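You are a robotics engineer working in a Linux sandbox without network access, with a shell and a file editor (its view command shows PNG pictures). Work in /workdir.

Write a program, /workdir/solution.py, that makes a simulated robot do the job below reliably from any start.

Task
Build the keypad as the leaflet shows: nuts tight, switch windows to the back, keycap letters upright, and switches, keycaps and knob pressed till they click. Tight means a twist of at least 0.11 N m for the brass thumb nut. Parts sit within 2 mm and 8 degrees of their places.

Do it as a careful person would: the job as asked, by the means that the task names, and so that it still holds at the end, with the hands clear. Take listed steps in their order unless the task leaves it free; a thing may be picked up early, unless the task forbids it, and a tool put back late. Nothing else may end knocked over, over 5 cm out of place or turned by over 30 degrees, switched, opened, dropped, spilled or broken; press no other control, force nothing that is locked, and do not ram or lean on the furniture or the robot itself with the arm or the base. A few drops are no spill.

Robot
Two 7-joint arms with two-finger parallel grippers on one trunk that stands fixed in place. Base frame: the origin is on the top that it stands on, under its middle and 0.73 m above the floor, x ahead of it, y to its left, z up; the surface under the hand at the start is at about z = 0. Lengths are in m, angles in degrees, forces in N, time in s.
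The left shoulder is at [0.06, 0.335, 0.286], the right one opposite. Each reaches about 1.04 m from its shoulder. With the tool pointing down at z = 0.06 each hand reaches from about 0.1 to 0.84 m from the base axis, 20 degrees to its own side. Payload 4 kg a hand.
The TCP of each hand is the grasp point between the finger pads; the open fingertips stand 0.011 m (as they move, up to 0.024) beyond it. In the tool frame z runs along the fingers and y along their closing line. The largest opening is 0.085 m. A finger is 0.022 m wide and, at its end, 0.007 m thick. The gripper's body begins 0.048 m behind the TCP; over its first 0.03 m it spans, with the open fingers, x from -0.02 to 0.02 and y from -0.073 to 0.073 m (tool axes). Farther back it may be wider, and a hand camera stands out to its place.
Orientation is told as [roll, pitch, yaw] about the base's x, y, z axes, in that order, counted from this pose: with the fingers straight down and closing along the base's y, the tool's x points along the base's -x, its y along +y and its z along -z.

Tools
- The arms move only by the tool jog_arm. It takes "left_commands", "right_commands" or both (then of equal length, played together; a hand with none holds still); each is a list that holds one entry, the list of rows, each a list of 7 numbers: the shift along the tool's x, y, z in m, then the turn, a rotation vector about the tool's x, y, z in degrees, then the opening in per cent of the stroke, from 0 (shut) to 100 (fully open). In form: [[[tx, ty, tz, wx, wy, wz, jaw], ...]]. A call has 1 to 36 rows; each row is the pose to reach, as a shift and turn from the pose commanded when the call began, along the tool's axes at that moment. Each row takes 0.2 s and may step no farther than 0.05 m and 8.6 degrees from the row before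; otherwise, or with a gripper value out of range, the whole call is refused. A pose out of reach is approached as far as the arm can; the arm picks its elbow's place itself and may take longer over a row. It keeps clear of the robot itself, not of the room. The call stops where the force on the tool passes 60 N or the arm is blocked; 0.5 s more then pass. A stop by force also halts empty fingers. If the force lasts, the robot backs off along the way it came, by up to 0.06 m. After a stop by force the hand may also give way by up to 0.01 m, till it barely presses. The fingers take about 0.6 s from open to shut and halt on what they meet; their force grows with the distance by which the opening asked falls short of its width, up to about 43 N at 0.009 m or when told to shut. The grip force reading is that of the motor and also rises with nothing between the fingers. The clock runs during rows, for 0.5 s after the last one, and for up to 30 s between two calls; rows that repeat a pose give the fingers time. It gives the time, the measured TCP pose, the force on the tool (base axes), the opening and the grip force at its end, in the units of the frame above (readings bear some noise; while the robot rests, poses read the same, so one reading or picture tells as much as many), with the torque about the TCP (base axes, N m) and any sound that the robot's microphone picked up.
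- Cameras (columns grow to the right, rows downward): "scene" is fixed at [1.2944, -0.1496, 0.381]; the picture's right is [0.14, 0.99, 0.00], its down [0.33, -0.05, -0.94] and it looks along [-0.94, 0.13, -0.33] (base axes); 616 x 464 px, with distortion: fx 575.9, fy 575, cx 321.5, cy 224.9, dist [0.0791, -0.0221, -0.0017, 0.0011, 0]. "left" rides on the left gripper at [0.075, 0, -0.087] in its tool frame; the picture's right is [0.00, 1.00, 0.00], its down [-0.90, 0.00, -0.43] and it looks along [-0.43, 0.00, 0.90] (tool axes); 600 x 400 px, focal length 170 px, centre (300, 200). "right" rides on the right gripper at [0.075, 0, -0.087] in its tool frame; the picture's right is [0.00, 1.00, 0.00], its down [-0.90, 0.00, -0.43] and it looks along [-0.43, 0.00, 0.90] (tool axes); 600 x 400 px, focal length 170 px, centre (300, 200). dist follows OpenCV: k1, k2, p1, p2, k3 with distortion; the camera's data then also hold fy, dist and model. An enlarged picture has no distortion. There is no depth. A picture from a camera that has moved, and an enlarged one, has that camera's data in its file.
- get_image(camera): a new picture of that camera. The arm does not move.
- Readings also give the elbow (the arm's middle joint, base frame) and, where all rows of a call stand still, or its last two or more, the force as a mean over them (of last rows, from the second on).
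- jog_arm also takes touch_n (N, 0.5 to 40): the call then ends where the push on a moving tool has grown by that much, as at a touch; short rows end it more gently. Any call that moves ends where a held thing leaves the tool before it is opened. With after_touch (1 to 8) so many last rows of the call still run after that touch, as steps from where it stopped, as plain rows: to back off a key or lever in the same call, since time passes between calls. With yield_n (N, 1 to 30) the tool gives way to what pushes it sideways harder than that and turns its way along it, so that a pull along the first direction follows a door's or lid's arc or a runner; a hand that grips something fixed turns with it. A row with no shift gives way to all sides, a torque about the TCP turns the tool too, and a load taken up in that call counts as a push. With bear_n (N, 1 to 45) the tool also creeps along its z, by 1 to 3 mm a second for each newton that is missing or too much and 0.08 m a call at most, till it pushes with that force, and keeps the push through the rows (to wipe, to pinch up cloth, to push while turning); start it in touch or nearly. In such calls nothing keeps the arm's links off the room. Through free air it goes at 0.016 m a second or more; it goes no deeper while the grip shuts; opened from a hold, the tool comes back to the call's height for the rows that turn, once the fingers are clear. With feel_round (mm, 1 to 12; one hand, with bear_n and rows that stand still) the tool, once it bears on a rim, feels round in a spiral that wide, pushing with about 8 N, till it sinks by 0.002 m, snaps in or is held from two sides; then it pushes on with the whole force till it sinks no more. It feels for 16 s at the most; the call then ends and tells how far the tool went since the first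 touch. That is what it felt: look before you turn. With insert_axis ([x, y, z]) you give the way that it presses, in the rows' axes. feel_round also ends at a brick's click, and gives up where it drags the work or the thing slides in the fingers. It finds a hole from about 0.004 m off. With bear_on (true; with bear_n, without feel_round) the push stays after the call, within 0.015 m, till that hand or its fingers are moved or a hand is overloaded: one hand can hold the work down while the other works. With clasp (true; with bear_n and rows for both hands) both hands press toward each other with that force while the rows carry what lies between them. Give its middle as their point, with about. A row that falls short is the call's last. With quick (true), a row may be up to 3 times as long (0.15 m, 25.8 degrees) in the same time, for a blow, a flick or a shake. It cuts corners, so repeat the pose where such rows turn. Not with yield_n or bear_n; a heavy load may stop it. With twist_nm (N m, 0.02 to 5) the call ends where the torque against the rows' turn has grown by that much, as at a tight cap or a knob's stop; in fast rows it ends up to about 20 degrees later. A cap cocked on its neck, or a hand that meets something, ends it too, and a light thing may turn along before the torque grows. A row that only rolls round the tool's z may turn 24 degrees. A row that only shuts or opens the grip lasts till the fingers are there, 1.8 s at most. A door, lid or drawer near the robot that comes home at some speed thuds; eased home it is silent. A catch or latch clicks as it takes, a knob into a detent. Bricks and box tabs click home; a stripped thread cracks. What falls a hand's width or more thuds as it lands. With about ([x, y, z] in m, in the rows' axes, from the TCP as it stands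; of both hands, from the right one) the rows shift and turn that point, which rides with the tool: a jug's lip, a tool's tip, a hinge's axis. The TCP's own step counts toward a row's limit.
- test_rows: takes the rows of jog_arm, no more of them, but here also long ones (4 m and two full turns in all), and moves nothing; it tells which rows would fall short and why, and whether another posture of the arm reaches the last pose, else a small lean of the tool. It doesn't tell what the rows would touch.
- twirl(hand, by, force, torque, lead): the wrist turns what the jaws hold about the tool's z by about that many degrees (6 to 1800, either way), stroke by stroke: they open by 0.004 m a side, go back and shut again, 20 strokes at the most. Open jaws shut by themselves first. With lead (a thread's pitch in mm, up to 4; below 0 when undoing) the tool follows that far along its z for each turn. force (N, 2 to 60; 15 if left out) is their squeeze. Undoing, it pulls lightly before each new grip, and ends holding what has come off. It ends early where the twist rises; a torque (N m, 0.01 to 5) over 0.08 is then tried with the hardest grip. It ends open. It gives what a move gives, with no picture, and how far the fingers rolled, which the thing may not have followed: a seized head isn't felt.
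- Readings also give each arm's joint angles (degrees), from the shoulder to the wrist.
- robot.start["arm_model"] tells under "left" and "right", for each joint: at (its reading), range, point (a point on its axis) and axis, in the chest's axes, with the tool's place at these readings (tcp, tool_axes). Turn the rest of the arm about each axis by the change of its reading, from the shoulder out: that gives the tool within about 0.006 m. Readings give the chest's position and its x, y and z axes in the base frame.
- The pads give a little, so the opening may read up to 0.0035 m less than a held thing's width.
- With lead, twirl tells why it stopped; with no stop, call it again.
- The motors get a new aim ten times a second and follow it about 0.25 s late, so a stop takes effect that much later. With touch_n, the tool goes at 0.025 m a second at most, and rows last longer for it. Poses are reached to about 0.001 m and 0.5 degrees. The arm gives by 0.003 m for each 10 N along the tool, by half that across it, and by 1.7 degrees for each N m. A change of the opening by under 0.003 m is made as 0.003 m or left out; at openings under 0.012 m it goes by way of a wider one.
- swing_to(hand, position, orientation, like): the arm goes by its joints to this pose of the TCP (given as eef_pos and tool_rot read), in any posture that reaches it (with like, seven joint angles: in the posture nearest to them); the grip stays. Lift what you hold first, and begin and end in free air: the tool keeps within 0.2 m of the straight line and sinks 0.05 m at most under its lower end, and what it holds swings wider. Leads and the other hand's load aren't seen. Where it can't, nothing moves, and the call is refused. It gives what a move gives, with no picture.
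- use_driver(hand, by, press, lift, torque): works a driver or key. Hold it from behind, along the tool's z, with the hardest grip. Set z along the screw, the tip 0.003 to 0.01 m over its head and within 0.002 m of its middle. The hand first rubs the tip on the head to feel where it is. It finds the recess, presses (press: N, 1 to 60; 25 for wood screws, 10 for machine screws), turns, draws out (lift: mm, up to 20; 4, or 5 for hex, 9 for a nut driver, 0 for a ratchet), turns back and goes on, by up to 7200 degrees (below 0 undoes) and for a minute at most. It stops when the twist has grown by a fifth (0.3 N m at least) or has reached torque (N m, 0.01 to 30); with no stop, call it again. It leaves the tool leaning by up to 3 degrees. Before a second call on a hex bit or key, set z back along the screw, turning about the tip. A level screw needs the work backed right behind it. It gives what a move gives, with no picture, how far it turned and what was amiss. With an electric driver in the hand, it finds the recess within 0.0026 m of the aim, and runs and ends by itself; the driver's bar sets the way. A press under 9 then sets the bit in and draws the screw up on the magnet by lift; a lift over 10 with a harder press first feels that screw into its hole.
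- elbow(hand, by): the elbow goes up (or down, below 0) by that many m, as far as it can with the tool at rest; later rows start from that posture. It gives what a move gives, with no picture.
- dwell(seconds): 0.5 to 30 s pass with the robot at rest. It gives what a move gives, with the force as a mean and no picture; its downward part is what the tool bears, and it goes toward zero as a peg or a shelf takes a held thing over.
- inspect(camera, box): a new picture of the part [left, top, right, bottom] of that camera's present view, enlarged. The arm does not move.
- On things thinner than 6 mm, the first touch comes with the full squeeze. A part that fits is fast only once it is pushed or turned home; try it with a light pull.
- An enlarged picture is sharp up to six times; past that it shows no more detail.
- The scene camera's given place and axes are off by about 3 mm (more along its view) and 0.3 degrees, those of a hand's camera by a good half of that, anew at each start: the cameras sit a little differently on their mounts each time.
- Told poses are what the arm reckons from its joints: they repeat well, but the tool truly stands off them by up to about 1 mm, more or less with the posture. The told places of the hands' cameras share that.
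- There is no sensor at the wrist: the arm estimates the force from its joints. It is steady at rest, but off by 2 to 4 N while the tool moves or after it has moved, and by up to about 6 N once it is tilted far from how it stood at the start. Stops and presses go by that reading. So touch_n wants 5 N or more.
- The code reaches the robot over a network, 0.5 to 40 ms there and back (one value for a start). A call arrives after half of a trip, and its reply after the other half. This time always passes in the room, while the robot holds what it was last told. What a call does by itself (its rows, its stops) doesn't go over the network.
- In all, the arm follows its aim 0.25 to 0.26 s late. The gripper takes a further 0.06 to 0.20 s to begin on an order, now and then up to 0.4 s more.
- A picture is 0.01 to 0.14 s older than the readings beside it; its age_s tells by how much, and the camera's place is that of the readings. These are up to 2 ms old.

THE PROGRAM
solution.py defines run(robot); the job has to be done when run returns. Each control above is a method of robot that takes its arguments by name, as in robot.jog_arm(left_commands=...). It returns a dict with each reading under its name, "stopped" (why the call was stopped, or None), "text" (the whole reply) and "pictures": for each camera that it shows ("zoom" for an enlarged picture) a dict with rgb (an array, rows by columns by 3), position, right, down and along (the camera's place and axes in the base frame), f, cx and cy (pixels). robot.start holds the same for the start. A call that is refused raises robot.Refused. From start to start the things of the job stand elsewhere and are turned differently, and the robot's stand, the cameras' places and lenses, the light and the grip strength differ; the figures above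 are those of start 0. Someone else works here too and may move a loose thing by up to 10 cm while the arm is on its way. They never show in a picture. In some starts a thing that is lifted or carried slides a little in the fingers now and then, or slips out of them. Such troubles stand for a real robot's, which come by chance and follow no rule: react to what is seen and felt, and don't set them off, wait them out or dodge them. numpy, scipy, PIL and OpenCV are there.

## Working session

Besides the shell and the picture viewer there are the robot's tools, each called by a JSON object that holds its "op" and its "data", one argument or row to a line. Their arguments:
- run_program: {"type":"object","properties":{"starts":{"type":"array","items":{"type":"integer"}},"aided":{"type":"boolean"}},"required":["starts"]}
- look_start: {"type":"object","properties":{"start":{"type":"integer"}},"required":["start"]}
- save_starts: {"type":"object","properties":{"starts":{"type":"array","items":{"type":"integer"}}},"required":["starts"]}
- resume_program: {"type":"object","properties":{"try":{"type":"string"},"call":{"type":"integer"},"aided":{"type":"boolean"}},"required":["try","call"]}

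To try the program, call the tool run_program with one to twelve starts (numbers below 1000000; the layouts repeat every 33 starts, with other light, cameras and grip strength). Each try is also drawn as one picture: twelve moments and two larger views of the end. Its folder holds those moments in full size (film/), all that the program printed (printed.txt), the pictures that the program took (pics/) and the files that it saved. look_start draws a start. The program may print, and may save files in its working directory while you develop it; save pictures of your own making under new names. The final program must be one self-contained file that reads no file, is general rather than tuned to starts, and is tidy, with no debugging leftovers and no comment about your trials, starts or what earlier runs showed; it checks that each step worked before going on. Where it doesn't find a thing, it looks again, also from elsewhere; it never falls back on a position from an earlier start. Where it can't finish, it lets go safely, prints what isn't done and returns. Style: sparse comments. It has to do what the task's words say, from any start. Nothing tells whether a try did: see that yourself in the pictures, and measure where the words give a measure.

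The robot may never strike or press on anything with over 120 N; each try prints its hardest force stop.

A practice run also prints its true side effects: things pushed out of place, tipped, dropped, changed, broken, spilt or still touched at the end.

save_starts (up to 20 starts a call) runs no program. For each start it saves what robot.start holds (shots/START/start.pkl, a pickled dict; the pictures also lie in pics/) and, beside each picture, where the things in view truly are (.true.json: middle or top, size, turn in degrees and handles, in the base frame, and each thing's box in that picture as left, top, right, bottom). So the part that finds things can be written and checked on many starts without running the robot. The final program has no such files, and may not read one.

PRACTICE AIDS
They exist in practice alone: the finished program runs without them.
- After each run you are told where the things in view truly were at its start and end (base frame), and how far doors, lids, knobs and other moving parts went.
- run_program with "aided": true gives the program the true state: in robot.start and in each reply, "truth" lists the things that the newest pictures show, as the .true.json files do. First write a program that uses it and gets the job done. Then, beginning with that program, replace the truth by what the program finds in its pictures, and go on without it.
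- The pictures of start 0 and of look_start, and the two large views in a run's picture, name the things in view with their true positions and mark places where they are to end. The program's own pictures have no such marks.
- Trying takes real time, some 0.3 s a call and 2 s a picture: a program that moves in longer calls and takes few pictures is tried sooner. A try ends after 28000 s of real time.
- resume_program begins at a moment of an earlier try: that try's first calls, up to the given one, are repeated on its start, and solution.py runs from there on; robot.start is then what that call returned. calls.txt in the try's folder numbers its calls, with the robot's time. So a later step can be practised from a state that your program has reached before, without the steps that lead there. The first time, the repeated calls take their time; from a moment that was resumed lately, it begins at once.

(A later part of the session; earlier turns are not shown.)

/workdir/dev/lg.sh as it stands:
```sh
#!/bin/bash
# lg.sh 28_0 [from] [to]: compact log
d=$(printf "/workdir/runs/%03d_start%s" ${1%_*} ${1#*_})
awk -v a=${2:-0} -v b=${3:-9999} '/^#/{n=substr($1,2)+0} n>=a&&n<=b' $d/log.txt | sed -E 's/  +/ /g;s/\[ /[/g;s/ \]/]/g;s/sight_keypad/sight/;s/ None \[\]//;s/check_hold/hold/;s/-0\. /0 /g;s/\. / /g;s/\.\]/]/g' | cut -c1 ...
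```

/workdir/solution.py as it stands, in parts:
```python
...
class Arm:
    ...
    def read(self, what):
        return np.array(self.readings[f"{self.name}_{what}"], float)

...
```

```bash
cd /workdir/dev; W=110 bash lg.sh 51_245 0 60 | grep -v "TROUBLE\|plan plate *$" | cut -d' ' -f1,3- | head -14; echo "49_273 164" > resume.txt;  W=130 bash lg.sh 49_253 636 715 | cut -d' ' -f1,3- | head -32
```

```text
#4 poke r c1.5 lean25 pitch25 tip[0 0 15.1] 
#6 shove plate [446 -74.4 0] y-177 t0 
#11 locate plate [446.3 -79.4 0] y-179 t0 
#14 identify nothing yellow [0.41 -0.08 0.01] 
#18 identify nothing yellow [0.41 -0.08 0.01] 
#21 identify nothing metal [0.47 -0.09 0.01] 
#21 plan plate r c2.2 lean0 pitch0 tip[0 0 0.7] 
#28 review plate [446 -79.3 0.1] y-179 t0 ag0.98 
#29 err [0 -0.7 -13.5] F [0.5 0.23 -3.5] stopped in row 10 (right hand): the forc []
#38 locate plate [446.3 -79.5 0] y-179 t0 
#38 plan plate r c3.6 lean0 pitch0 tip[15 0 0.7] 
#44 review plate [446.2 -79.4 0.1] y-179 t0 ag0.98 
#51 hold w52.0 ag0.91 d[0.5 0.2 0.1] r[0 0.3 -0.2] 
#60 sight [456.9 17.2 0.1] y-176 t0 ag0.70 d[0.7 0.4 0] r[0 0 -0.1] 
#642 identify red keycap [692.6 -53.9 0] y-75 t0 
#642 plan red keycap r c2.7 lean0 pitch0 tip[0 2.5 1] 
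#646 review red keycap [692.7 -53.9 0] y-75 t0 ag0.96 
#651 hold w17.5 ag0.94 d[-0.4 0.2 -0.1] r[0 0.1 -0] 
#655 sight [290.6 193.7 0] y-134 t0 ag0.89 d[0.5 0.3 0] r[0 0 -0.1] 
#658 hold w17.3 ag0.54 d[-0.1 0 -0] r[0 -0.2 0] 
#659 err [-0.1 0.2 -5] F [0.81 3.11 -9.71]
#661 err [-0.1 0 -5] F [0.25 2.72 -9.79]
#663 err [-0.1 0 -5] F [0.9 2.25 -9.09]
#665 err [-0.1 0 -5] F [1.2 3.25 -8.31]
#670 sight [290.6 193.9 0] y-134 t0 ag0.88 d[0.1 0.2 0] r[0 0 0] 
#673 hold w17.3 ag0.46 d[0.8 0 0.1] r[0 0 0] 
#674 err [0.1 0 -5] F [0.55 3.88 -10.01]
#676 err [0.1 -0.1 -4.9] F [0.98 3.93 -9.49]
#678 err [0 -0.2 -4.9] F [0.51 3.45 -9.58]
#680 err [0 -0.2 -4.9] F [1.03 2.25 -10.59]
#685 sight [290.5 194.6 0] y-134 t0 ag0.90 d[-0.2 0.6 0] r[0 0 0.1] 
#688 hold w17.3 ag0.73 d[0.3 0.3 0] r[0.1 -1.2 -0] 
#689 err [0.3 -0.1 -4.3] F [0.06 2.93 -9.29]
#691 err [0.2 -0.2 -4.3] F [0.07 2.52 -8.69]
#693 err [0.3 -0.1 -4.3] F [0 1.99 -8.1]
#695 err [0.3 -0.1 -4.3] F [0.06 1.63 -8]
#696 red keycap : the red keycap does not go in
#697 in swing_to w0.0 z85 True
#697 put_aside !! the red keycap is not where it should be 
#697 red keycap : the red keycap is not where it should be
#703 identify red keycap [416.5 121.1 0] y-93 t0 
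#703 plan red keycap r c4.3 lean0 pitch0 tip[0 2.5 1] 
#707 review red keycap [416.8 120.7 0] y-93 t0 ag0.95 
#712 hold w17.5 ag0.91 d[0.9 0.1 -0.2] r[0 0.7 0] 
```

{"op": "resume_program", "data": {
  "try": "049_start273",
  "call": 164
}}

```text
start 273: the program ran to its end; ended at 268 s after 67 calls; force stops 0; side effects: none; picture: runs/052_start273/film.png
truly, at the start (base frame, m): keypad base middle [0.17, 0.144, 0.016], turned 92.0 degrees; keypad circuit board middle [0.258, 0.408, 0.01], turned 127.0 degrees; switch plate middle [0.382, 0.24, 0.019], turned -90.0 degrees; brass thumb nut middle [0.328, 0.049, 0.006], turned 41.0 degrees; brass thumb nut middle [0.162, 0.281, 0.006], turned 153.0 degrees; yellow key switch middle [0.138, -0.027, 0.009], turned 79.0 degrees; red key switch middle [0.394, -0.398, 0.009], turned 172.0 degrees; green key switch middle [0.202, 0.005, 0.009], turned 48.0 degrees; blue key switch middle [0.357, -0.033, 0.009], turned 46.0 degrees; purple key switch middle [0.453, -0.158, 0.009], turned -62.0 degrees; yellow keycap middle [0.267, 0.006, 0.005], turned -131.0 degrees; red keycap middle [0.284, -0.444, 0.005], turned -140.0 degrees; green keycap middle [0.295, 0.139, 0.005], turned 172.0 degrees; blue keycap middle [0.425, -0.295, 0.005], turned 159.0 degrees; purple keycap middle [0.223, -0.114, 0.005], turned -110.0 degrees; volume knob middle [0.219, -0.076, 0.008], turned 42.0 degrees
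truly, at the end (base frame, m): keypad base middle [0.336, -0.165, 0.016], turned 120.0 degrees; keypad circuit board middle [0.336, -0.165, 0.024], turned 120.0 degrees; switch plate middle [0.336, -0.165, 0.018], turned 120.0 degrees; brass thumb nut middle [0.328, 0.049, 0.006], turned 41.0 degrees; brass thumb nut middle [0.162, 0.281, 0.006], turned 153.0 degrees; yellow key switch middle [0.138, -0.027, 0.009], turned 79.0 degrees; red key switch middle [0.394, -0.398, 0.009], turned 172.0 degrees; green key switch middle [0.202, 0.005, 0.009], turned 48.0 degrees; blue key switch middle [0.357, -0.033, 0.009], turned 46.0 degrees; purple key switch middle [0.453, -0.158, 0.009], turned -62.0 degrees; yellow keycap middle [0.267, 0.006, 0.005], turned -131.0 degrees; red keycap middle [0.284, -0.444, 0.005], turned -140.0 degrees; green keycap middle [0.295, 0.139, 0.005], turned 172.0 degrees; blue keycap middle [0.425, -0.295, 0.005], turned 159.0 degrees; purple keycap middle [0.223, -0.114, 0.005], turned -110.0 degrees; volume knob middle [0.219, -0.076, 0.008], turned 42.0 degrees
NOT DONE ['right nut', 'left nut']
```

```bash
cd /workdir/dev; cat build.sh; bash build.sh; wc /workdir/solution.py; python3 -c "import ast;ast.parse(open('/workdir/solution.py').read())"; grep -n "open(\|pickle\|np.load\|imwrite\|truth" /workdir/solution.py | head -20; ls snap
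```

```text
#!/bin/bash
# build.sh [extra.py ...]: concatenates src/*.py (+ extras) into solution.py and dev/lib.py
cd /workdir/dev
python3 - "$@" <<'P'
import glob,sys
s='\n\n\n'.join(open(f).read().strip('\n') for f in sorted(glob.glob('src/*.py')))+'\n'
open('lib.py','w').write(s)
for f in sys.argv[1:]: s+='\n\n'+open(f).read()
compile(s,'s','exec')
open('../solution.py','w').write(s)
P
  2086  13205 106731 /workdir/solution.py
28.py
29.py
30.py
31.py
32.py
33.py
34.py
35.py
36.py
37.py
41.py
42.py
49.py
src29
src34
src36
src42
src47
src49
```

```bash
cd /workdir; sed -n 1,560p solution.py
```

```text
"""Builds the keypad: board, plate, two thumb nuts, five switches, five keycaps, knob.

Poses are 4x4 matrices in metres. A part's frame has its origin in the middle of its
underside, x to the keypad's right, y to its back and z up.
"""
import itertools
from collections import namedtuple
from contextlib import suppress
from functools import cache
from operator import itemgetter

import cv2
import numpy as np
from scipy.sparse.csgraph import dijkstra
from scipy.spatial import ConvexHull
from scipy.spatial.transform import Rotation

cv2.setNumThreads(1)

MM = 1e-3
HANDS = ("left", "right")
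X, Y, Z = np.eye(3)
DOWN = np.diag([-1.0, 1.0, -1.0, 1.0])
first = itemgetter(0)


class Trouble(Exception):
    """A step did not go as planned."""


# ---------------------------------------------------------------- poses

def pose(p=(0, 0, 0), R=None):
    T = np.eye(4)
    T[:3, 3] = p
    if R is not None:
        T[:3, :3] = R
    return T


def shift(x=0.0, y=0.0, z=0.0):
    return pose((x, y, z))


def rot(vector):
    return cv2.Rodrigues(np.asarray(vector, float))[0]


def turn(axis, degrees):
    return pose(R=rot(np.asarray(axis) * np.radians(degrees)))


def rotvec(R):
    return Rotation.from_matrix(R[:3, :3]).as_rotvec()


def inv(T):
    return pose(-T[:3, :3].T @ T[:3, 3], T[:3, :3].T)


def apply(T, points):
    return np.asarray(points) @ T[:3, :3].T + T[:3, 3]


def norm(v):
    return np.sqrt(np.sum(np.square(v), axis=-1))


def unit(v):
    return v / np.maximum(norm(v), 1e-12)[..., None]


def ramp(value, low, high):
    return np.clip((value - low) / (high - low), 0, 1)


def wrap(degrees, period=360):
    return (degrees + period / 2) % period - period / 2


def angle(a, b):
    return np.degrees(np.arccos(np.clip(np.dot(a, b), -1, 1)))


def apart(A, B):
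    return norm(A[:3, 3] - B[:3, 3]), np.degrees(norm(rotvec(inv(A) @ B)))


def heading(T):
    return np.degrees(np.arctan2(T[1, 0], T[0, 0]))


def flat(x, y, z, yaw):
    return shift(x, y, z) @ turn(Z, yaw)


def swing(a, b):
    """Rotation vector of the shortest turn from direction a to direction b."""
    axis = np.cross(a, b)
    if norm(axis) < 1e-9:
        axis = np.cross(a, Y if abs(a[1]) < 0.9 else X)
    return unit(axis) * np.radians(angle(a, b))


def nudged(T, step, pivot):
    """T shifted by step[:3] and turned by step[3:] about its own point pivot."""
    R = rot(step[3:]) @ T[:3, :3]
    return pose(apply(T, pivot) + step[:3] - R @ pivot, R)


# ---------------------------------------------------------------- clearance

def bulk(x, y, z, radius=0.0):
    """A rounded box from its ranges in mm: a pose whose last row holds half sizes and radius."""
    ranges = np.array([r if np.ndim(r) else (-r, r) for r in (x, y, z)]) * MM
    box = pose(ranges.mean(1))
    box[3] = [*np.ptp(ranges, axis=1) / 2, radius * MM]
    return box


def rod(a, b, radius):
    box = pose((a + b) / 2, rot(swing(Z, unit(b - a))))
    box[3] = [0, 0, norm(b - a) / 2, radius * MM]
    return box


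def placed(T, boxes, margin=0.0):
    boxes = np.reshape(boxes, (-1, 4, 4))
    moved = np.broadcast_to(boxes, T.shape[:-2] + boxes.shape).copy()
    moved[..., :3, :] = T[..., None, :3, :3] @ boxes[:, :3]
    moved[..., :3, 3] += T[..., None, :3, 3]
    moved[..., 3, 3] += margin
    return moved


def joined(*sets):
    return np.concatenate([np.reshape(boxes, (-1, 4, 4)) for boxes in sets])


def hull(box):
    ways = np.array(list(itertools.product((-1, 0, 1), repeat=3)))
    return apply(box, (ways[ways.all(1), None] * box[3, :3] + unit(ways) * box[3, 3]).reshape(-1, 3))


def covered(points, boxes, margin=0.0):
    """Which points lie over or under one of the boxes."""
    return np.any([np.all(np.abs(apply(inv(box), points))[..., :2] < box[3, :2] + margin, -1) for box in boxes], 0)


def lowest(boxes):
    return (boxes[..., 2, 3] - np.sum(np.abs(boxes[..., 2, :3]) * boxes[..., 3, :3], -1) - boxes[..., 3, 3]).min(-1)


def gaps(boxes, others, enough):
    """For each of the other boxes, its least gap to the first ones, told up to enough."""
    boxes, others = joined(boxes), joined(others)
    local = np.einsum("jki,njk->nji", others[:, :3, :3], boxes[:, None, :3, 3] - others[:, :3, 3])
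    outside = local - np.clip(local, -others[:, 3, :3], others[:, 3, :3])
    i, j = np.nonzero(norm(outside) - (norm(boxes[:, 3, :3]) + boxes[:, 3, 3])[:, None] - others[:, 3, 3] < enough)
    A, B = boxes[i], others[j]
    a, b = A[:, :3, :3].transpose(0, 2, 1), B[:, :3, :3].transpose(0, 2, 1)
    axes = np.concatenate([a, b, np.cross(a[:, :, None], b[:, None]).reshape(-1, 9, 3), outside[i, j, None] @ b], 1)
    axes = unit(axes + 1e-9)
    along = np.abs(axes @ (A - B)[:, :3, 3:]) - sum(np.abs(axes @ C[:, :3, :3]) @ C[:, 3, :3, None] for C in (A, B))
    least = np.full(len(others), enough)
    np.minimum.at(least, j, along.max((1, 2)) - A[:, 3, 3] - B[:, 3, 3])
    return least


def clearance(boxes, others, enough=0.01):
    return gaps(boxes, others, enough).min()


# ---------------------------------------------------------------- shapes

# Where two paints meet, the earlier one is the cue for the edge.
PAINTS = ["metal", "red", "yellow", "green", "blue", "purple", "brass", "dark", "light", "shade"]
FACE = np.dstack(np.meshgrid(*[np.linspace(-10, 10, 301) * MM] * 2, 0))


def oblong(width, depth, z, x=0.0, y=0.0, corner=0.0):
    a, b = width / 2, depth / 2
    half = [(a, -b), (a, b)]
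    if corner:
        half = [(a - corner, -b), (a, corner - b), (a, b - corner), (a - corner, b)]
    return np.array([(x + s * u, y + s * v, z) for s in (1, -1) for u, v in half]) * MM


def circle(diameter, z, x=0.0, y=0.0, sides=20):
    a = np.arange(sides) * 2 * np.pi / sides
    radius = diameter / 2 / np.cos(np.pi / sides) ** 0.5
    return np.column_stack([x + radius * np.cos(a), y + radius * np.sin(a), np.full(sides, z)]) * MM


class Shape:
    """A rigid thing as convex solids, with samples along the edges of their faces."""

    def __init__(self, step):
        self.step = step * MM
        self.samples, self.solids, self.planes, self.plane_paints, self.marks = [], [], [], [], []

    def edge(self, a, b, facing, paint, beyond=None, hole=False):
        along = unit(b - a)
        count = max(1, round(norm(b - a) / self.step))
        for u in (np.arange(count) + 0.5) / count:
            self.samples.append((a + u * (b - a), along, facing, np.cross(along, facing),
                                 facing if beyond is None else beyond, beyond is not None, hole, PAINTS.index(paint)))

    def loft(self, paint, *rings, top=None):
        n, points = len(rings[0]), np.vstack(rings)
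        faces = [[k + i, k + (i + 1) % n, k + n + (i + 1) % n, k + n + i]
                 for k in range(0, len(points) - n, n) for i in range(n)]
        faces += [list(range(n))[::-1], list(range(len(points) - n, len(points)))]
        paints = [paint] * (len(faces) - 1) + [top or paint]
        normals = [unit(np.cross(points[f[1]] - points[f[0]], points[f[2]] - points[f[1]])) for f in faces]
        owner = {(a, b): k for k, f in enumerate(faces) for a, b in zip(f, f[1:] + f[:1])}
        for (a, b), k in owner.items():
            other = owner[b, a]
            self.edge(points[a], points[b], normals[k], paints[k], normals[other] if paints[other] == paints[k] else None)
        self.solids.append((points, paint))
        self.planes.append(np.array([[*normal, normal @ points[f[0]]] for normal, f in zip(normals, faces)]))
        self.plane_paints.append(np.array([PAINTS.index(p) for p in paints]))

    def box(self, paint, width, depth, low, high, x=0.0, y=0.0, top=None):
        self.loft(paint, oblong(width, depth, low, x, y), oblong(width, depth, high, x, y), top=top)

    def opening(self, paint, ring, facing=Z):
        ring = ring[::-1] if facing[2] > 0 else ring
        for a, b in zip(ring, np.roll(ring, -1, 0)):
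            self.edge(a, b, facing, paint, hole=True)

    def mark(self, paint, z, width, strokes):
        """Strokes (in tenths of a mm) on the top face or, at z = 0, on the underside."""
        ink = np.zeros(FACE.shape[:2], np.uint8)
        lines = [np.int32(np.reshape(stroke, (-1, 2)) * 24 + 2400) for stroke in strokes]
        ink = cv2.GaussianBlur(np.float32(cv2.polylines(ink, lines, False, 1, round(width * 1.5), shift=4)), (0, 0), 3)
        self.marks.append((z * MM, ink, PAINTS.index(paint)))
        facing, inward = Z if z else -Z, np.dstack([*np.gradient(ink)[::-1], 0 * ink])
        for contour in cv2.findContours(np.uint8(ink > 0.5), cv2.RETR_LIST, cv2.CHAIN_APPROX_NONE)[0]:
            for u, v in contour[::15, 0]:
                point, along = FACE[v, u] + z * MM * Z, unit(np.cross(inward[v, u], facing)) * 0.1 * MM
                self.edge(point - along, point + along, facing, paint, hole=True)

    def creased(self):
        """The same shape for close-ups, in which every sharp edge shows whatever its paint."""
        shape = Shape(0)
        shape.solids, shape.planes = self.solids, self.planes
        shape.plane_paints = [np.full_like(paints, PAINTS.index("shade")) for paints in self.plane_paints]
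        shape.samples = [(at, along, facing, outward, beyond, seam and facing @ beyond > 0.6, hole, PAINTS.index("metal"))
                         for at, along, facing, outward, beyond, seam, hole, _ in self.samples]
        return shape.done()

    def join(self, other, offset):
        self.samples += [(at + offset, *rest) for at, *rest in other.samples]
        self.solids += [(points + offset, paint) for points, paint in other.solids]
        self.planes += [planes + np.outer(planes[:, :3] @ offset, (0, 0, 0, 1)) for planes in other.planes]
        self.plane_paints += other.plane_paints

    def above(self, z):
        """Leaves out the lower edges, which shadows blur."""
        self.samples = [sample for sample in self.samples if sample[0][2] > z * MM]

    def done(self):
        (self.at, self.along, self.facing, self.outward, self.beyond,
         self.seam, self.hole, self.paint) = (np.array(column) for column in zip(*self.samples))
        corners = np.vstack([points for points, _ in self.solids])
        self.corners = corners[ConvexHull(corners).vertices]
        self.middle = (corners.min(0) + corners.max(0)) / 2
        self.half = np.ptp(corners, axis=0) / 2
        return self

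    def cast(self, eye, aims):
        """Distance to, and paint of, the first face on each ray; inf and -1 for a miss."""
        rays = unit(aims - eye)
        distance, paint = np.full(len(rays), np.inf), np.full(len(rays), -1)
        for planes, paints in zip(self.planes, self.plane_paints):
            rate = rays @ planes[:, :3].T
            rate[rate == 0] = 1e-12
            t = (planes[:, 3] - planes[:, :3] @ eye) / rate
            entries = np.where(rate < 0, t, -np.inf)
            entry = entries.max(1)
            hit = (entry < np.where(rate > 0, t, np.inf).min(1)) & (entry < distance) & (entry > 0)
            distance[hit], paint[hit] = entry[hit], paints[entries.argmax(1)[hit]]
        hits = eye + rays * np.minimum(distance, 9)[:, None]
        for z, ink, mark in self.marks:
            u, v = np.int32(np.clip(hits[:, :2] / MM * 15 + 150.5, 0, 300)).T
            paint[(np.abs(hits[:, 2] - z) < 1e-6) & (ink[v, u] > 0.5)] = mark
        return distance, paint


def fingertip(opening):
    """How far the fingertips stand beyond the TCP."""
    return np.sqrt(0.05715 ** 2 - (opening / 2 - 0.0055) ** 2) - 0.0326


def hand_outline(opening):
    """Convex pieces that cover the gripper in its own camera's picture (tool frame)."""
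    tip, inner = fingertip(opening), opening / 2 - 0.9 * MM
    sections = [[(0.0115, inner, inner + 0.008, tip + 0.4 * MM), (0.0115, inner, inner + 0.016, tip - 0.006),
                 (0.0115, inner, inner + 0.016, tip - 0.039)],
                [(0.02, inner, inner + 0.03, tip - 0.038), (0.02, 0.003, 0.07, -0.066)]]
    pieces = [np.array([(sx * x, side * y, z) for x, *ys, z in section for y in ys for sx in (1, -1)])
              for section in sections for side in (1, -1)]
    return pieces + [np.vstack([oblong(44, 60, -48), oblong(74, 80, -80)])]


# ---------------------------------------------------------------- the kit (mm)

KEYS = {"green": (-17.05, -9.525), "yellow": (2, -9.525), "blue": (21.05, -9.525), "red": (2, 9.525),
        "purple": (53, -9.525)}
LETTERS = {"green": (13.3, [(-27, -31, -5, 33, 4, 33, 26, -31), (-16, -10, 20, -11)]),
           "yellow": (12.3, [(19, 23, 10, 30, -12, 31, -24, 20, -19, 7, 17, -4, 22, -18, 12, -30, -13, -30, -25, -21)]),
           "blue": (14, [(-26, 31, -26, -31, 7, -31, 23, -14, 24, 13, 6, 30, -28, 30)]),
           "red": (13.3, [(-41, 30, -22, -33, 0, 31, 23, -33, 42, 31)]),
           "purple": (8, [(-59, 14, -52, 14, -51, -10, -59, -17, -69, -12), (-38, 14, -38, -12, -27, -17, -15, -11, -15, 14),
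                          (-2, -15, 1, 15, 13, -15, 27, 15, 28, -15), (41, -15, 41, 13, 60, 14, 64, 0, 44, -5)])}
STUDS = [(-78, 8), (78, 8)]
ENCODER = (-46, 0)
BASE_TOP = 14
PITCH = 0.8 * MM
SQUARE = (0, 90, 180, 270)
OFFSETS = (0, -2.5, 2.5, -6, 6, -9, 9)


def base_shape():
    shape = Shape(3.1)
    shape.box("dark", 179.4, 55.6, 0, BASE_TOP)
    shape.above(BASE_TOP - 1)
    shape.step = 1.3 * MM
    for stud in STUDS:
        shape.loft("metal", *[circle(d, z, *stud, 12) for d, z in ((5, BASE_TOP), (5, 29.3), (2.6, 31))])
    return shape.done()


def board_shape():
    shape = Shape(3.1)
    shape.box("green", 176, 52, 0, 1.6)
    for hole in STUDS + list(KEYS.values()):
        shape.opening("metal", circle(5.1, 1.6, *hole, 12))
    shape.box("metal", 11.8, 11.8, 1.6, 7.6, *ENCODER)
    shape.loft("metal", *[circle(d, z, *ENCODER, 12) for d, z in ((6, 7.6), (6, 19), (4, 20))])
    return shape.done()


def plate_shape():
    shape = Shape(3.1)
    shape.box("shade", 176, 52, 0, 5, top="light")
    for hole in [ENCODER, *KEYS.values()]:
        shape.opening("light", oblong(14.1, 14.1, 5, *hole))
    for hole in STUDS:
        shape.opening("light", circle(5, 5, *hole, 12))
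    return shape.done()


def block_shape():
    shape = Shape(3.1)
    shape.box("dark", 236, 95, 0, 14)
    shape.above(13)
    return shape.done()


def nut_shape():
    shape = Shape(1.3)
    shape.loft("metal", circle(15.85, 0), circle(15.85, 12), top="brass")
    shape.opening("metal", circle(5.4, 12))
    shape.opening("metal", circle(7.4, 0), -Z)
    return shape.done()


def switch_shape(colour):
    shape = Shape(1.3)
    shape.loft(colour, circle(1, 0, sides=6), circle(3.8, 1.6, sides=6), circle(3.8, 3, sides=6))
    shape.loft(colour, oblong(11.5, 11.5, 3), oblong(13.9, 13.9, 4.6), oblong(13.9, 13.9, 7.8))
    shape.box(colour, 15.6, 15.6, 7.8, 8.6)
    shape.loft(colour, oblong(14.3, 14.3, 8.6), oblong(12.7, 12.7, 14))
    for pin in ((-3.81, 2.54), (2.54, 5.08)):
        shape.box("light", 1, 1, 0, 3, *pin)
    shape.box("light", 8.1, 3.75, 11.5, 14.3, 0, 5)
    shape.box("dark", 4.04, 1.26, 14, 18.1)
    shape.box("dark", 1.26, 4.04, 14, 18.1)
    return shape.done()


def cap_shape(colour):
    shape, wider = Shape(1.3), 4.76 * (colour == "purple")
    shape.loft(colour, *[oblong(d + wider, d, z, corner=0.45) for d, z in ((17.45, 0), (17.45, 4.2), (14.2, 9.9), (13, 10.5))])
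    shape.mark("dark" if colour == "yellow" else "light", 10.5, *LETTERS[colour])
    shape.mark("dark", 0, 20, [(-11, -11, 11, -11, 11, 11, -11, 11, -11, -11, 11, 11)])
    return shape.done()


def knob_shape():
    shape = Shape(1.3)
    shape.loft("metal", *[circle(d, z, sides=24) for d, z in ((20.9, 0), (20.5, 15.2), (19.7, 16))])
    shape.mark("dark", 0, 62, [(0, 0, 0, 0)])
    return shape.done()


def pads_shape(opening):
    """The finger pads in the tool frame, with only those edges that stand free in the hand's picture."""
    shape, tip, inner = Shape(0.5), fingertip(opening) / MM + 0.15, opening / 2 / MM + 0.1
    side = [(10.85, tip - 37.3)] + [(6.55 + 4.3 * np.cos(a), tip - 4.3 + 4.3 * np.sin(a))
                                    for a in np.linspace(0, np.pi / 2, 5)]
    profile = side + [(-x, z) for x, z in side[::-1]]
    for faces in ((inner + 6.7, inner), (-inner, -inner - 6.7)):
        shape.loft("dark", *[np.array([(x, y, z) for x, z in profile]) * MM for y in faces])
    shape.samples = [s for s in shape.samples if s[0][2] / MM > tip - (35 if s[0][0] < 0 else 10)]
    return shape.done()


def pinches(width, yaws, centre, face, pitches, depths, offsets=(0,), extra=0.0):
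    """Grips on two opposite faces of the given half sizes: tool pose, width and cost of each."""
    points = np.array([(u, 0, v) for u in np.linspace(-1, 1, 9) * face[0] for v in np.linspace(-1, 1, 7) * face[1]]) * MM
    tip, grips = fingertip(width * MM), []
    for pitch, depth, offset in itertools.product(pitches, depths, offsets):
        tool = turn(Y, pitch) @ DOWN @ shift(offset * MM, 0, depth * MM - tip)
        x, _, z = apply(inv(tool), points).T
        held = np.mean((np.abs(x) < 0.0105) & (z < tip))
        cost = extra + 3 * (1 - held) + abs(offset) / 8 + abs(wrap(pitch, 90)) / 30
        if held > 0.2:
            grips += [(pose(np.array(centre) * MM) @ turn(Z, yaw) @ tool, width * MM, cost) for yaw in yaws]
    return grips


class Part:
    """seat is its place on the base, at is where it was last seen, known is whether that was from close by.

    tilts are the ways it can lie, from upright to the worst; twins are the turns that leave it the same;
    proud is how far it stands over its seat before it is pressed or screwed down.
    """

    def __init__(self, name, paint, shape, seat, grips, proud=0, tilts=(0,), twins=(np.eye(4),)):
        self.name, self.kind, self.paint, self.shape = name, name.split()[-1], paint, shape
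        self.seat, self.proud, self.small = pose(np.array(seat) * MM), proud * MM, bool(shape.half[0] < 0.02)
        self.grips, self.widths, self.costs = (np.array(column) for column in zip(*grips))
        self.tilts, self.twins, self.sides = tilts, np.array(twins), (0,) if len(twins) > 1 else SQUARE
        self.rests = [self.lying(tilt, side) for tilt in tilts for side in (self.sides if tilt % 180 else (0,))]
        self.ways_down = np.array([self.lying(tilt, side) for tilt in {*tilts, *(15, 30) * self.small}
                                   for side in (SQUARE if tilt % 180 else (0,))])
        self.bulk = np.array([bulk(*np.c_[points.min(0), points.max(0)] / MM) for points, _ in shape.solids])
        self.straight = self.grips[:, 2, 2] < -0.999
        self.detail = shape if name in ("board", "plate") else shape.creased()
        self.top = 2 * shape.half[2] if self.small else shape.solids[0][0][:, 2].max()
        self.snaps = self.kind in ("switch", "keycap", "knob")
        self.at = self.missed_at = None
        self.known = self.mounted = self.clicked = self.done = False
        self.hue, self.not_at, self.laid_to = "yellow" if paint == "brass" else paint, [], np.zeros(2)
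        self.tries = self.shoves = 0

    def lying(self, tilt, side=0):
        """Its pose when it lies with that tilt over the origin."""
        return self.grounded(turn(X, tilt) @ turn(Z, side))

    def grounded(self, T):
        return pose((*-apply(T, self.shape.middle)[:2], -self.foot(T))) @ T

    def foot(self, T):
        return apply(T, self.shape.corners)[:, 2].min()

    @property
    def middle(self):
        return apply(self.at, self.shape.middle)

    @property
    def found_anew(self):
        return self.missed_at is not None and norm((self.middle - self.missed_at)[:2]) < (2 if self.small else 4) * MM

    def missing(self, T):
        """Notes that it is not at the pose where it should be."""
        self.at, self.missed_at = None, np.minimum(apply(T, self.shape.middle), (9, 9, 0.03))
        self.known = self.mounted = self.done = False
        self.laid_to = np.zeros(2)
        return Trouble(f"the {self.name} is not where it should be")


def kit():
    """The base, then the parts in the leaflet's order."""
    slants, any_pitch = range(-60, 61, 10), range(-180, 180, 10)
    round_twins = [turn(Z, a) for a in range(0, 360, 15)]
    plate_top = BASE_TOP + 1.6 + 5

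    def by_sides(width, height, half, depths):
        return [grip for x in range(-75, 76, 15)
                for grip in pinches(width, (0, 180), (x, 0, height), (8, half), slants, depths, (0, -7, 7), abs(x) / 25)]

    def cap_grips(wider):
        return [grip for yaws, more in (((0, 180), 0), ((90, 270), wider))
                for grip in pinches(17.45 + more, yaws, (0, 0, 2.6), (7, 1.6), any_pitch, (0.5, 1.6, 3.5, 6), OFFSETS)]

    # At yaw 0 the hand hides the board's long end from its camera.
    board_grips = [grip for yaw in SQUARE for grip in
                   pinches(11.8, (yaw,), (*ENCODER, 5), (5.5, 2.5), slants, (0, 1, 2.4), OFFSETS, 4 * (yaw == 0))]
    nut_grips = pinches(16.2, (0,), (0, 0, 7), (2, 5), any_pitch, (1.5, 3, 5.5), OFFSETS)
    switch_grips = (pinches(15.6, SQUARE, (0, 0, 11), (6, 1.5), (0,), (2.2,), OFFSETS)
                    + pinches(15.6, SQUARE, (0, 0, 8.4), (7, 0.3), any_pitch, (2, 4, 6), OFFSETS))
    return [
        Part("base", "dark", base_shape(), (0, 0, 0), by_sides(56, 8, 5, (2, 5.5))),
        Part("board", "green", board_shape(), (0, 0, BASE_TOP), board_grips),
        Part("plate", "light", plate_shape(), (0, 0, BASE_TOP + 1.6), by_sides(52, 3, 2, (2.3, 4))),
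        # The first nut may drag the plate round; about the right stud, the encoder in its window soon stops that.
        *[Part(f"{side} nut", "brass", nut_shape(), (*stud, plate_top), nut_grips, 4.4, (0, 90, 180), round_twins)
          for side, stud in zip(HANDS[::-1], STUDS[::-1])],
        *[Part(f"{colour} switch", colour, switch_shape(colour), (*key, plate_top - 7.8), switch_grips, 1.2, (0, 30, 104, 142))
          for colour, key in KEYS.items()],
        *[Part(f"{colour} keycap", colour, cap_shape(colour), (*key, plate_top + 6.1),
               cap_grips(4.76 * (colour == "purple")), 1.7, (0, 105, 180)) for colour, key in KEYS.items()],
        Part("knob", "metal", knob_shape(), (*ENCODER, plate_top + 2.1),
             pinches(20.8, (0,), (0, 0, 9), (2, 6), any_pitch, (2, 4, 7), OFFSETS), 1.7, (0, 90, 180), round_twins)]


# ---------------------------------------------------------------- pictures

HUES = {"red": (-32, 12), "yellow": (33, 68), "brass": (22, 62), "wood": (12, 38),
        "green": (105, 172), "blue": (195, 236), "purple": (248, 300)}


class View:
    """A picture with the camera's pose (x right, y down, z along)."""

    def __init__(self, picture, mount, white, tool=None, opening=None):
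        axes = np.stack([picture[k] for k in ("right", "down", "along")], 1)
        self.told = pose(picture["position"], Rotation.from_matrix(axes).as_matrix())
        self.place = self.told @ mount
        self.f = picture["f"]
        self.centre = np.array([picture["cx"], picture["cy"]]) - 0.5
        self.rgb = cv2.GaussianBlur(np.float32(picture["rgb"]), (0, 0), 0.7) / np.float32(white)
        self.size = np.array(self.rgb.shape[1::-1])
        self.grey = self.rgb.mean(2)
        self.hue, saturation, value = cv2.split(cv2.cvtColor(self.rgb, cv2.COLOR_RGB2HSV))
        self.saturation = saturation * value / (value + 8)
        self.glare = ramp(np.float32(picture["rgb"][..., :2].min(2)), 235, 250)
        self.maps = {}
        self.free = np.ones(self.grey.shape, np.uint8)
        self.tool = tool
        if tool is not None:
            for corners in hand_outline(opening):
                self.cover(apply(tool, corners))

    def project(self, points):
        q = (np.asarray(points) - self.place[:3, 3]) @ self.place[:3, :3]
        return self.centre + self.f * q[..., :2] / np.maximum(q[..., 2:], 1e-3)

    def ray(self, pixels):
        q = (np.asarray(pixels, float) - self.centre) / self.f
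        return unit(np.concatenate([q, np.ones_like(q[..., :1])], -1) @ self.place[:3, :3].T)

    def on_level(self, pixels, z):
        ray = self.ray(pixels)
        return self.place[:3, 3] + ray * (z - self.place[2, 3]) / np.minimum(ray[..., 2:], -1e-3)

    def fill(self, image, points, value):
        hull = cv2.convexHull(np.int32(np.clip(self.project(points), -4000, 4000) * 16))
        cv2.fillConvexPoly(image, hull, value, shift=4)

    def cover(self, points):
        self.fill(self.free, points, 0)

    def sample(self, image, pixels):
        pixels = np.float32(pixels)
        grid = pixels.reshape(-1, pixels.shape[-2], 2)
```

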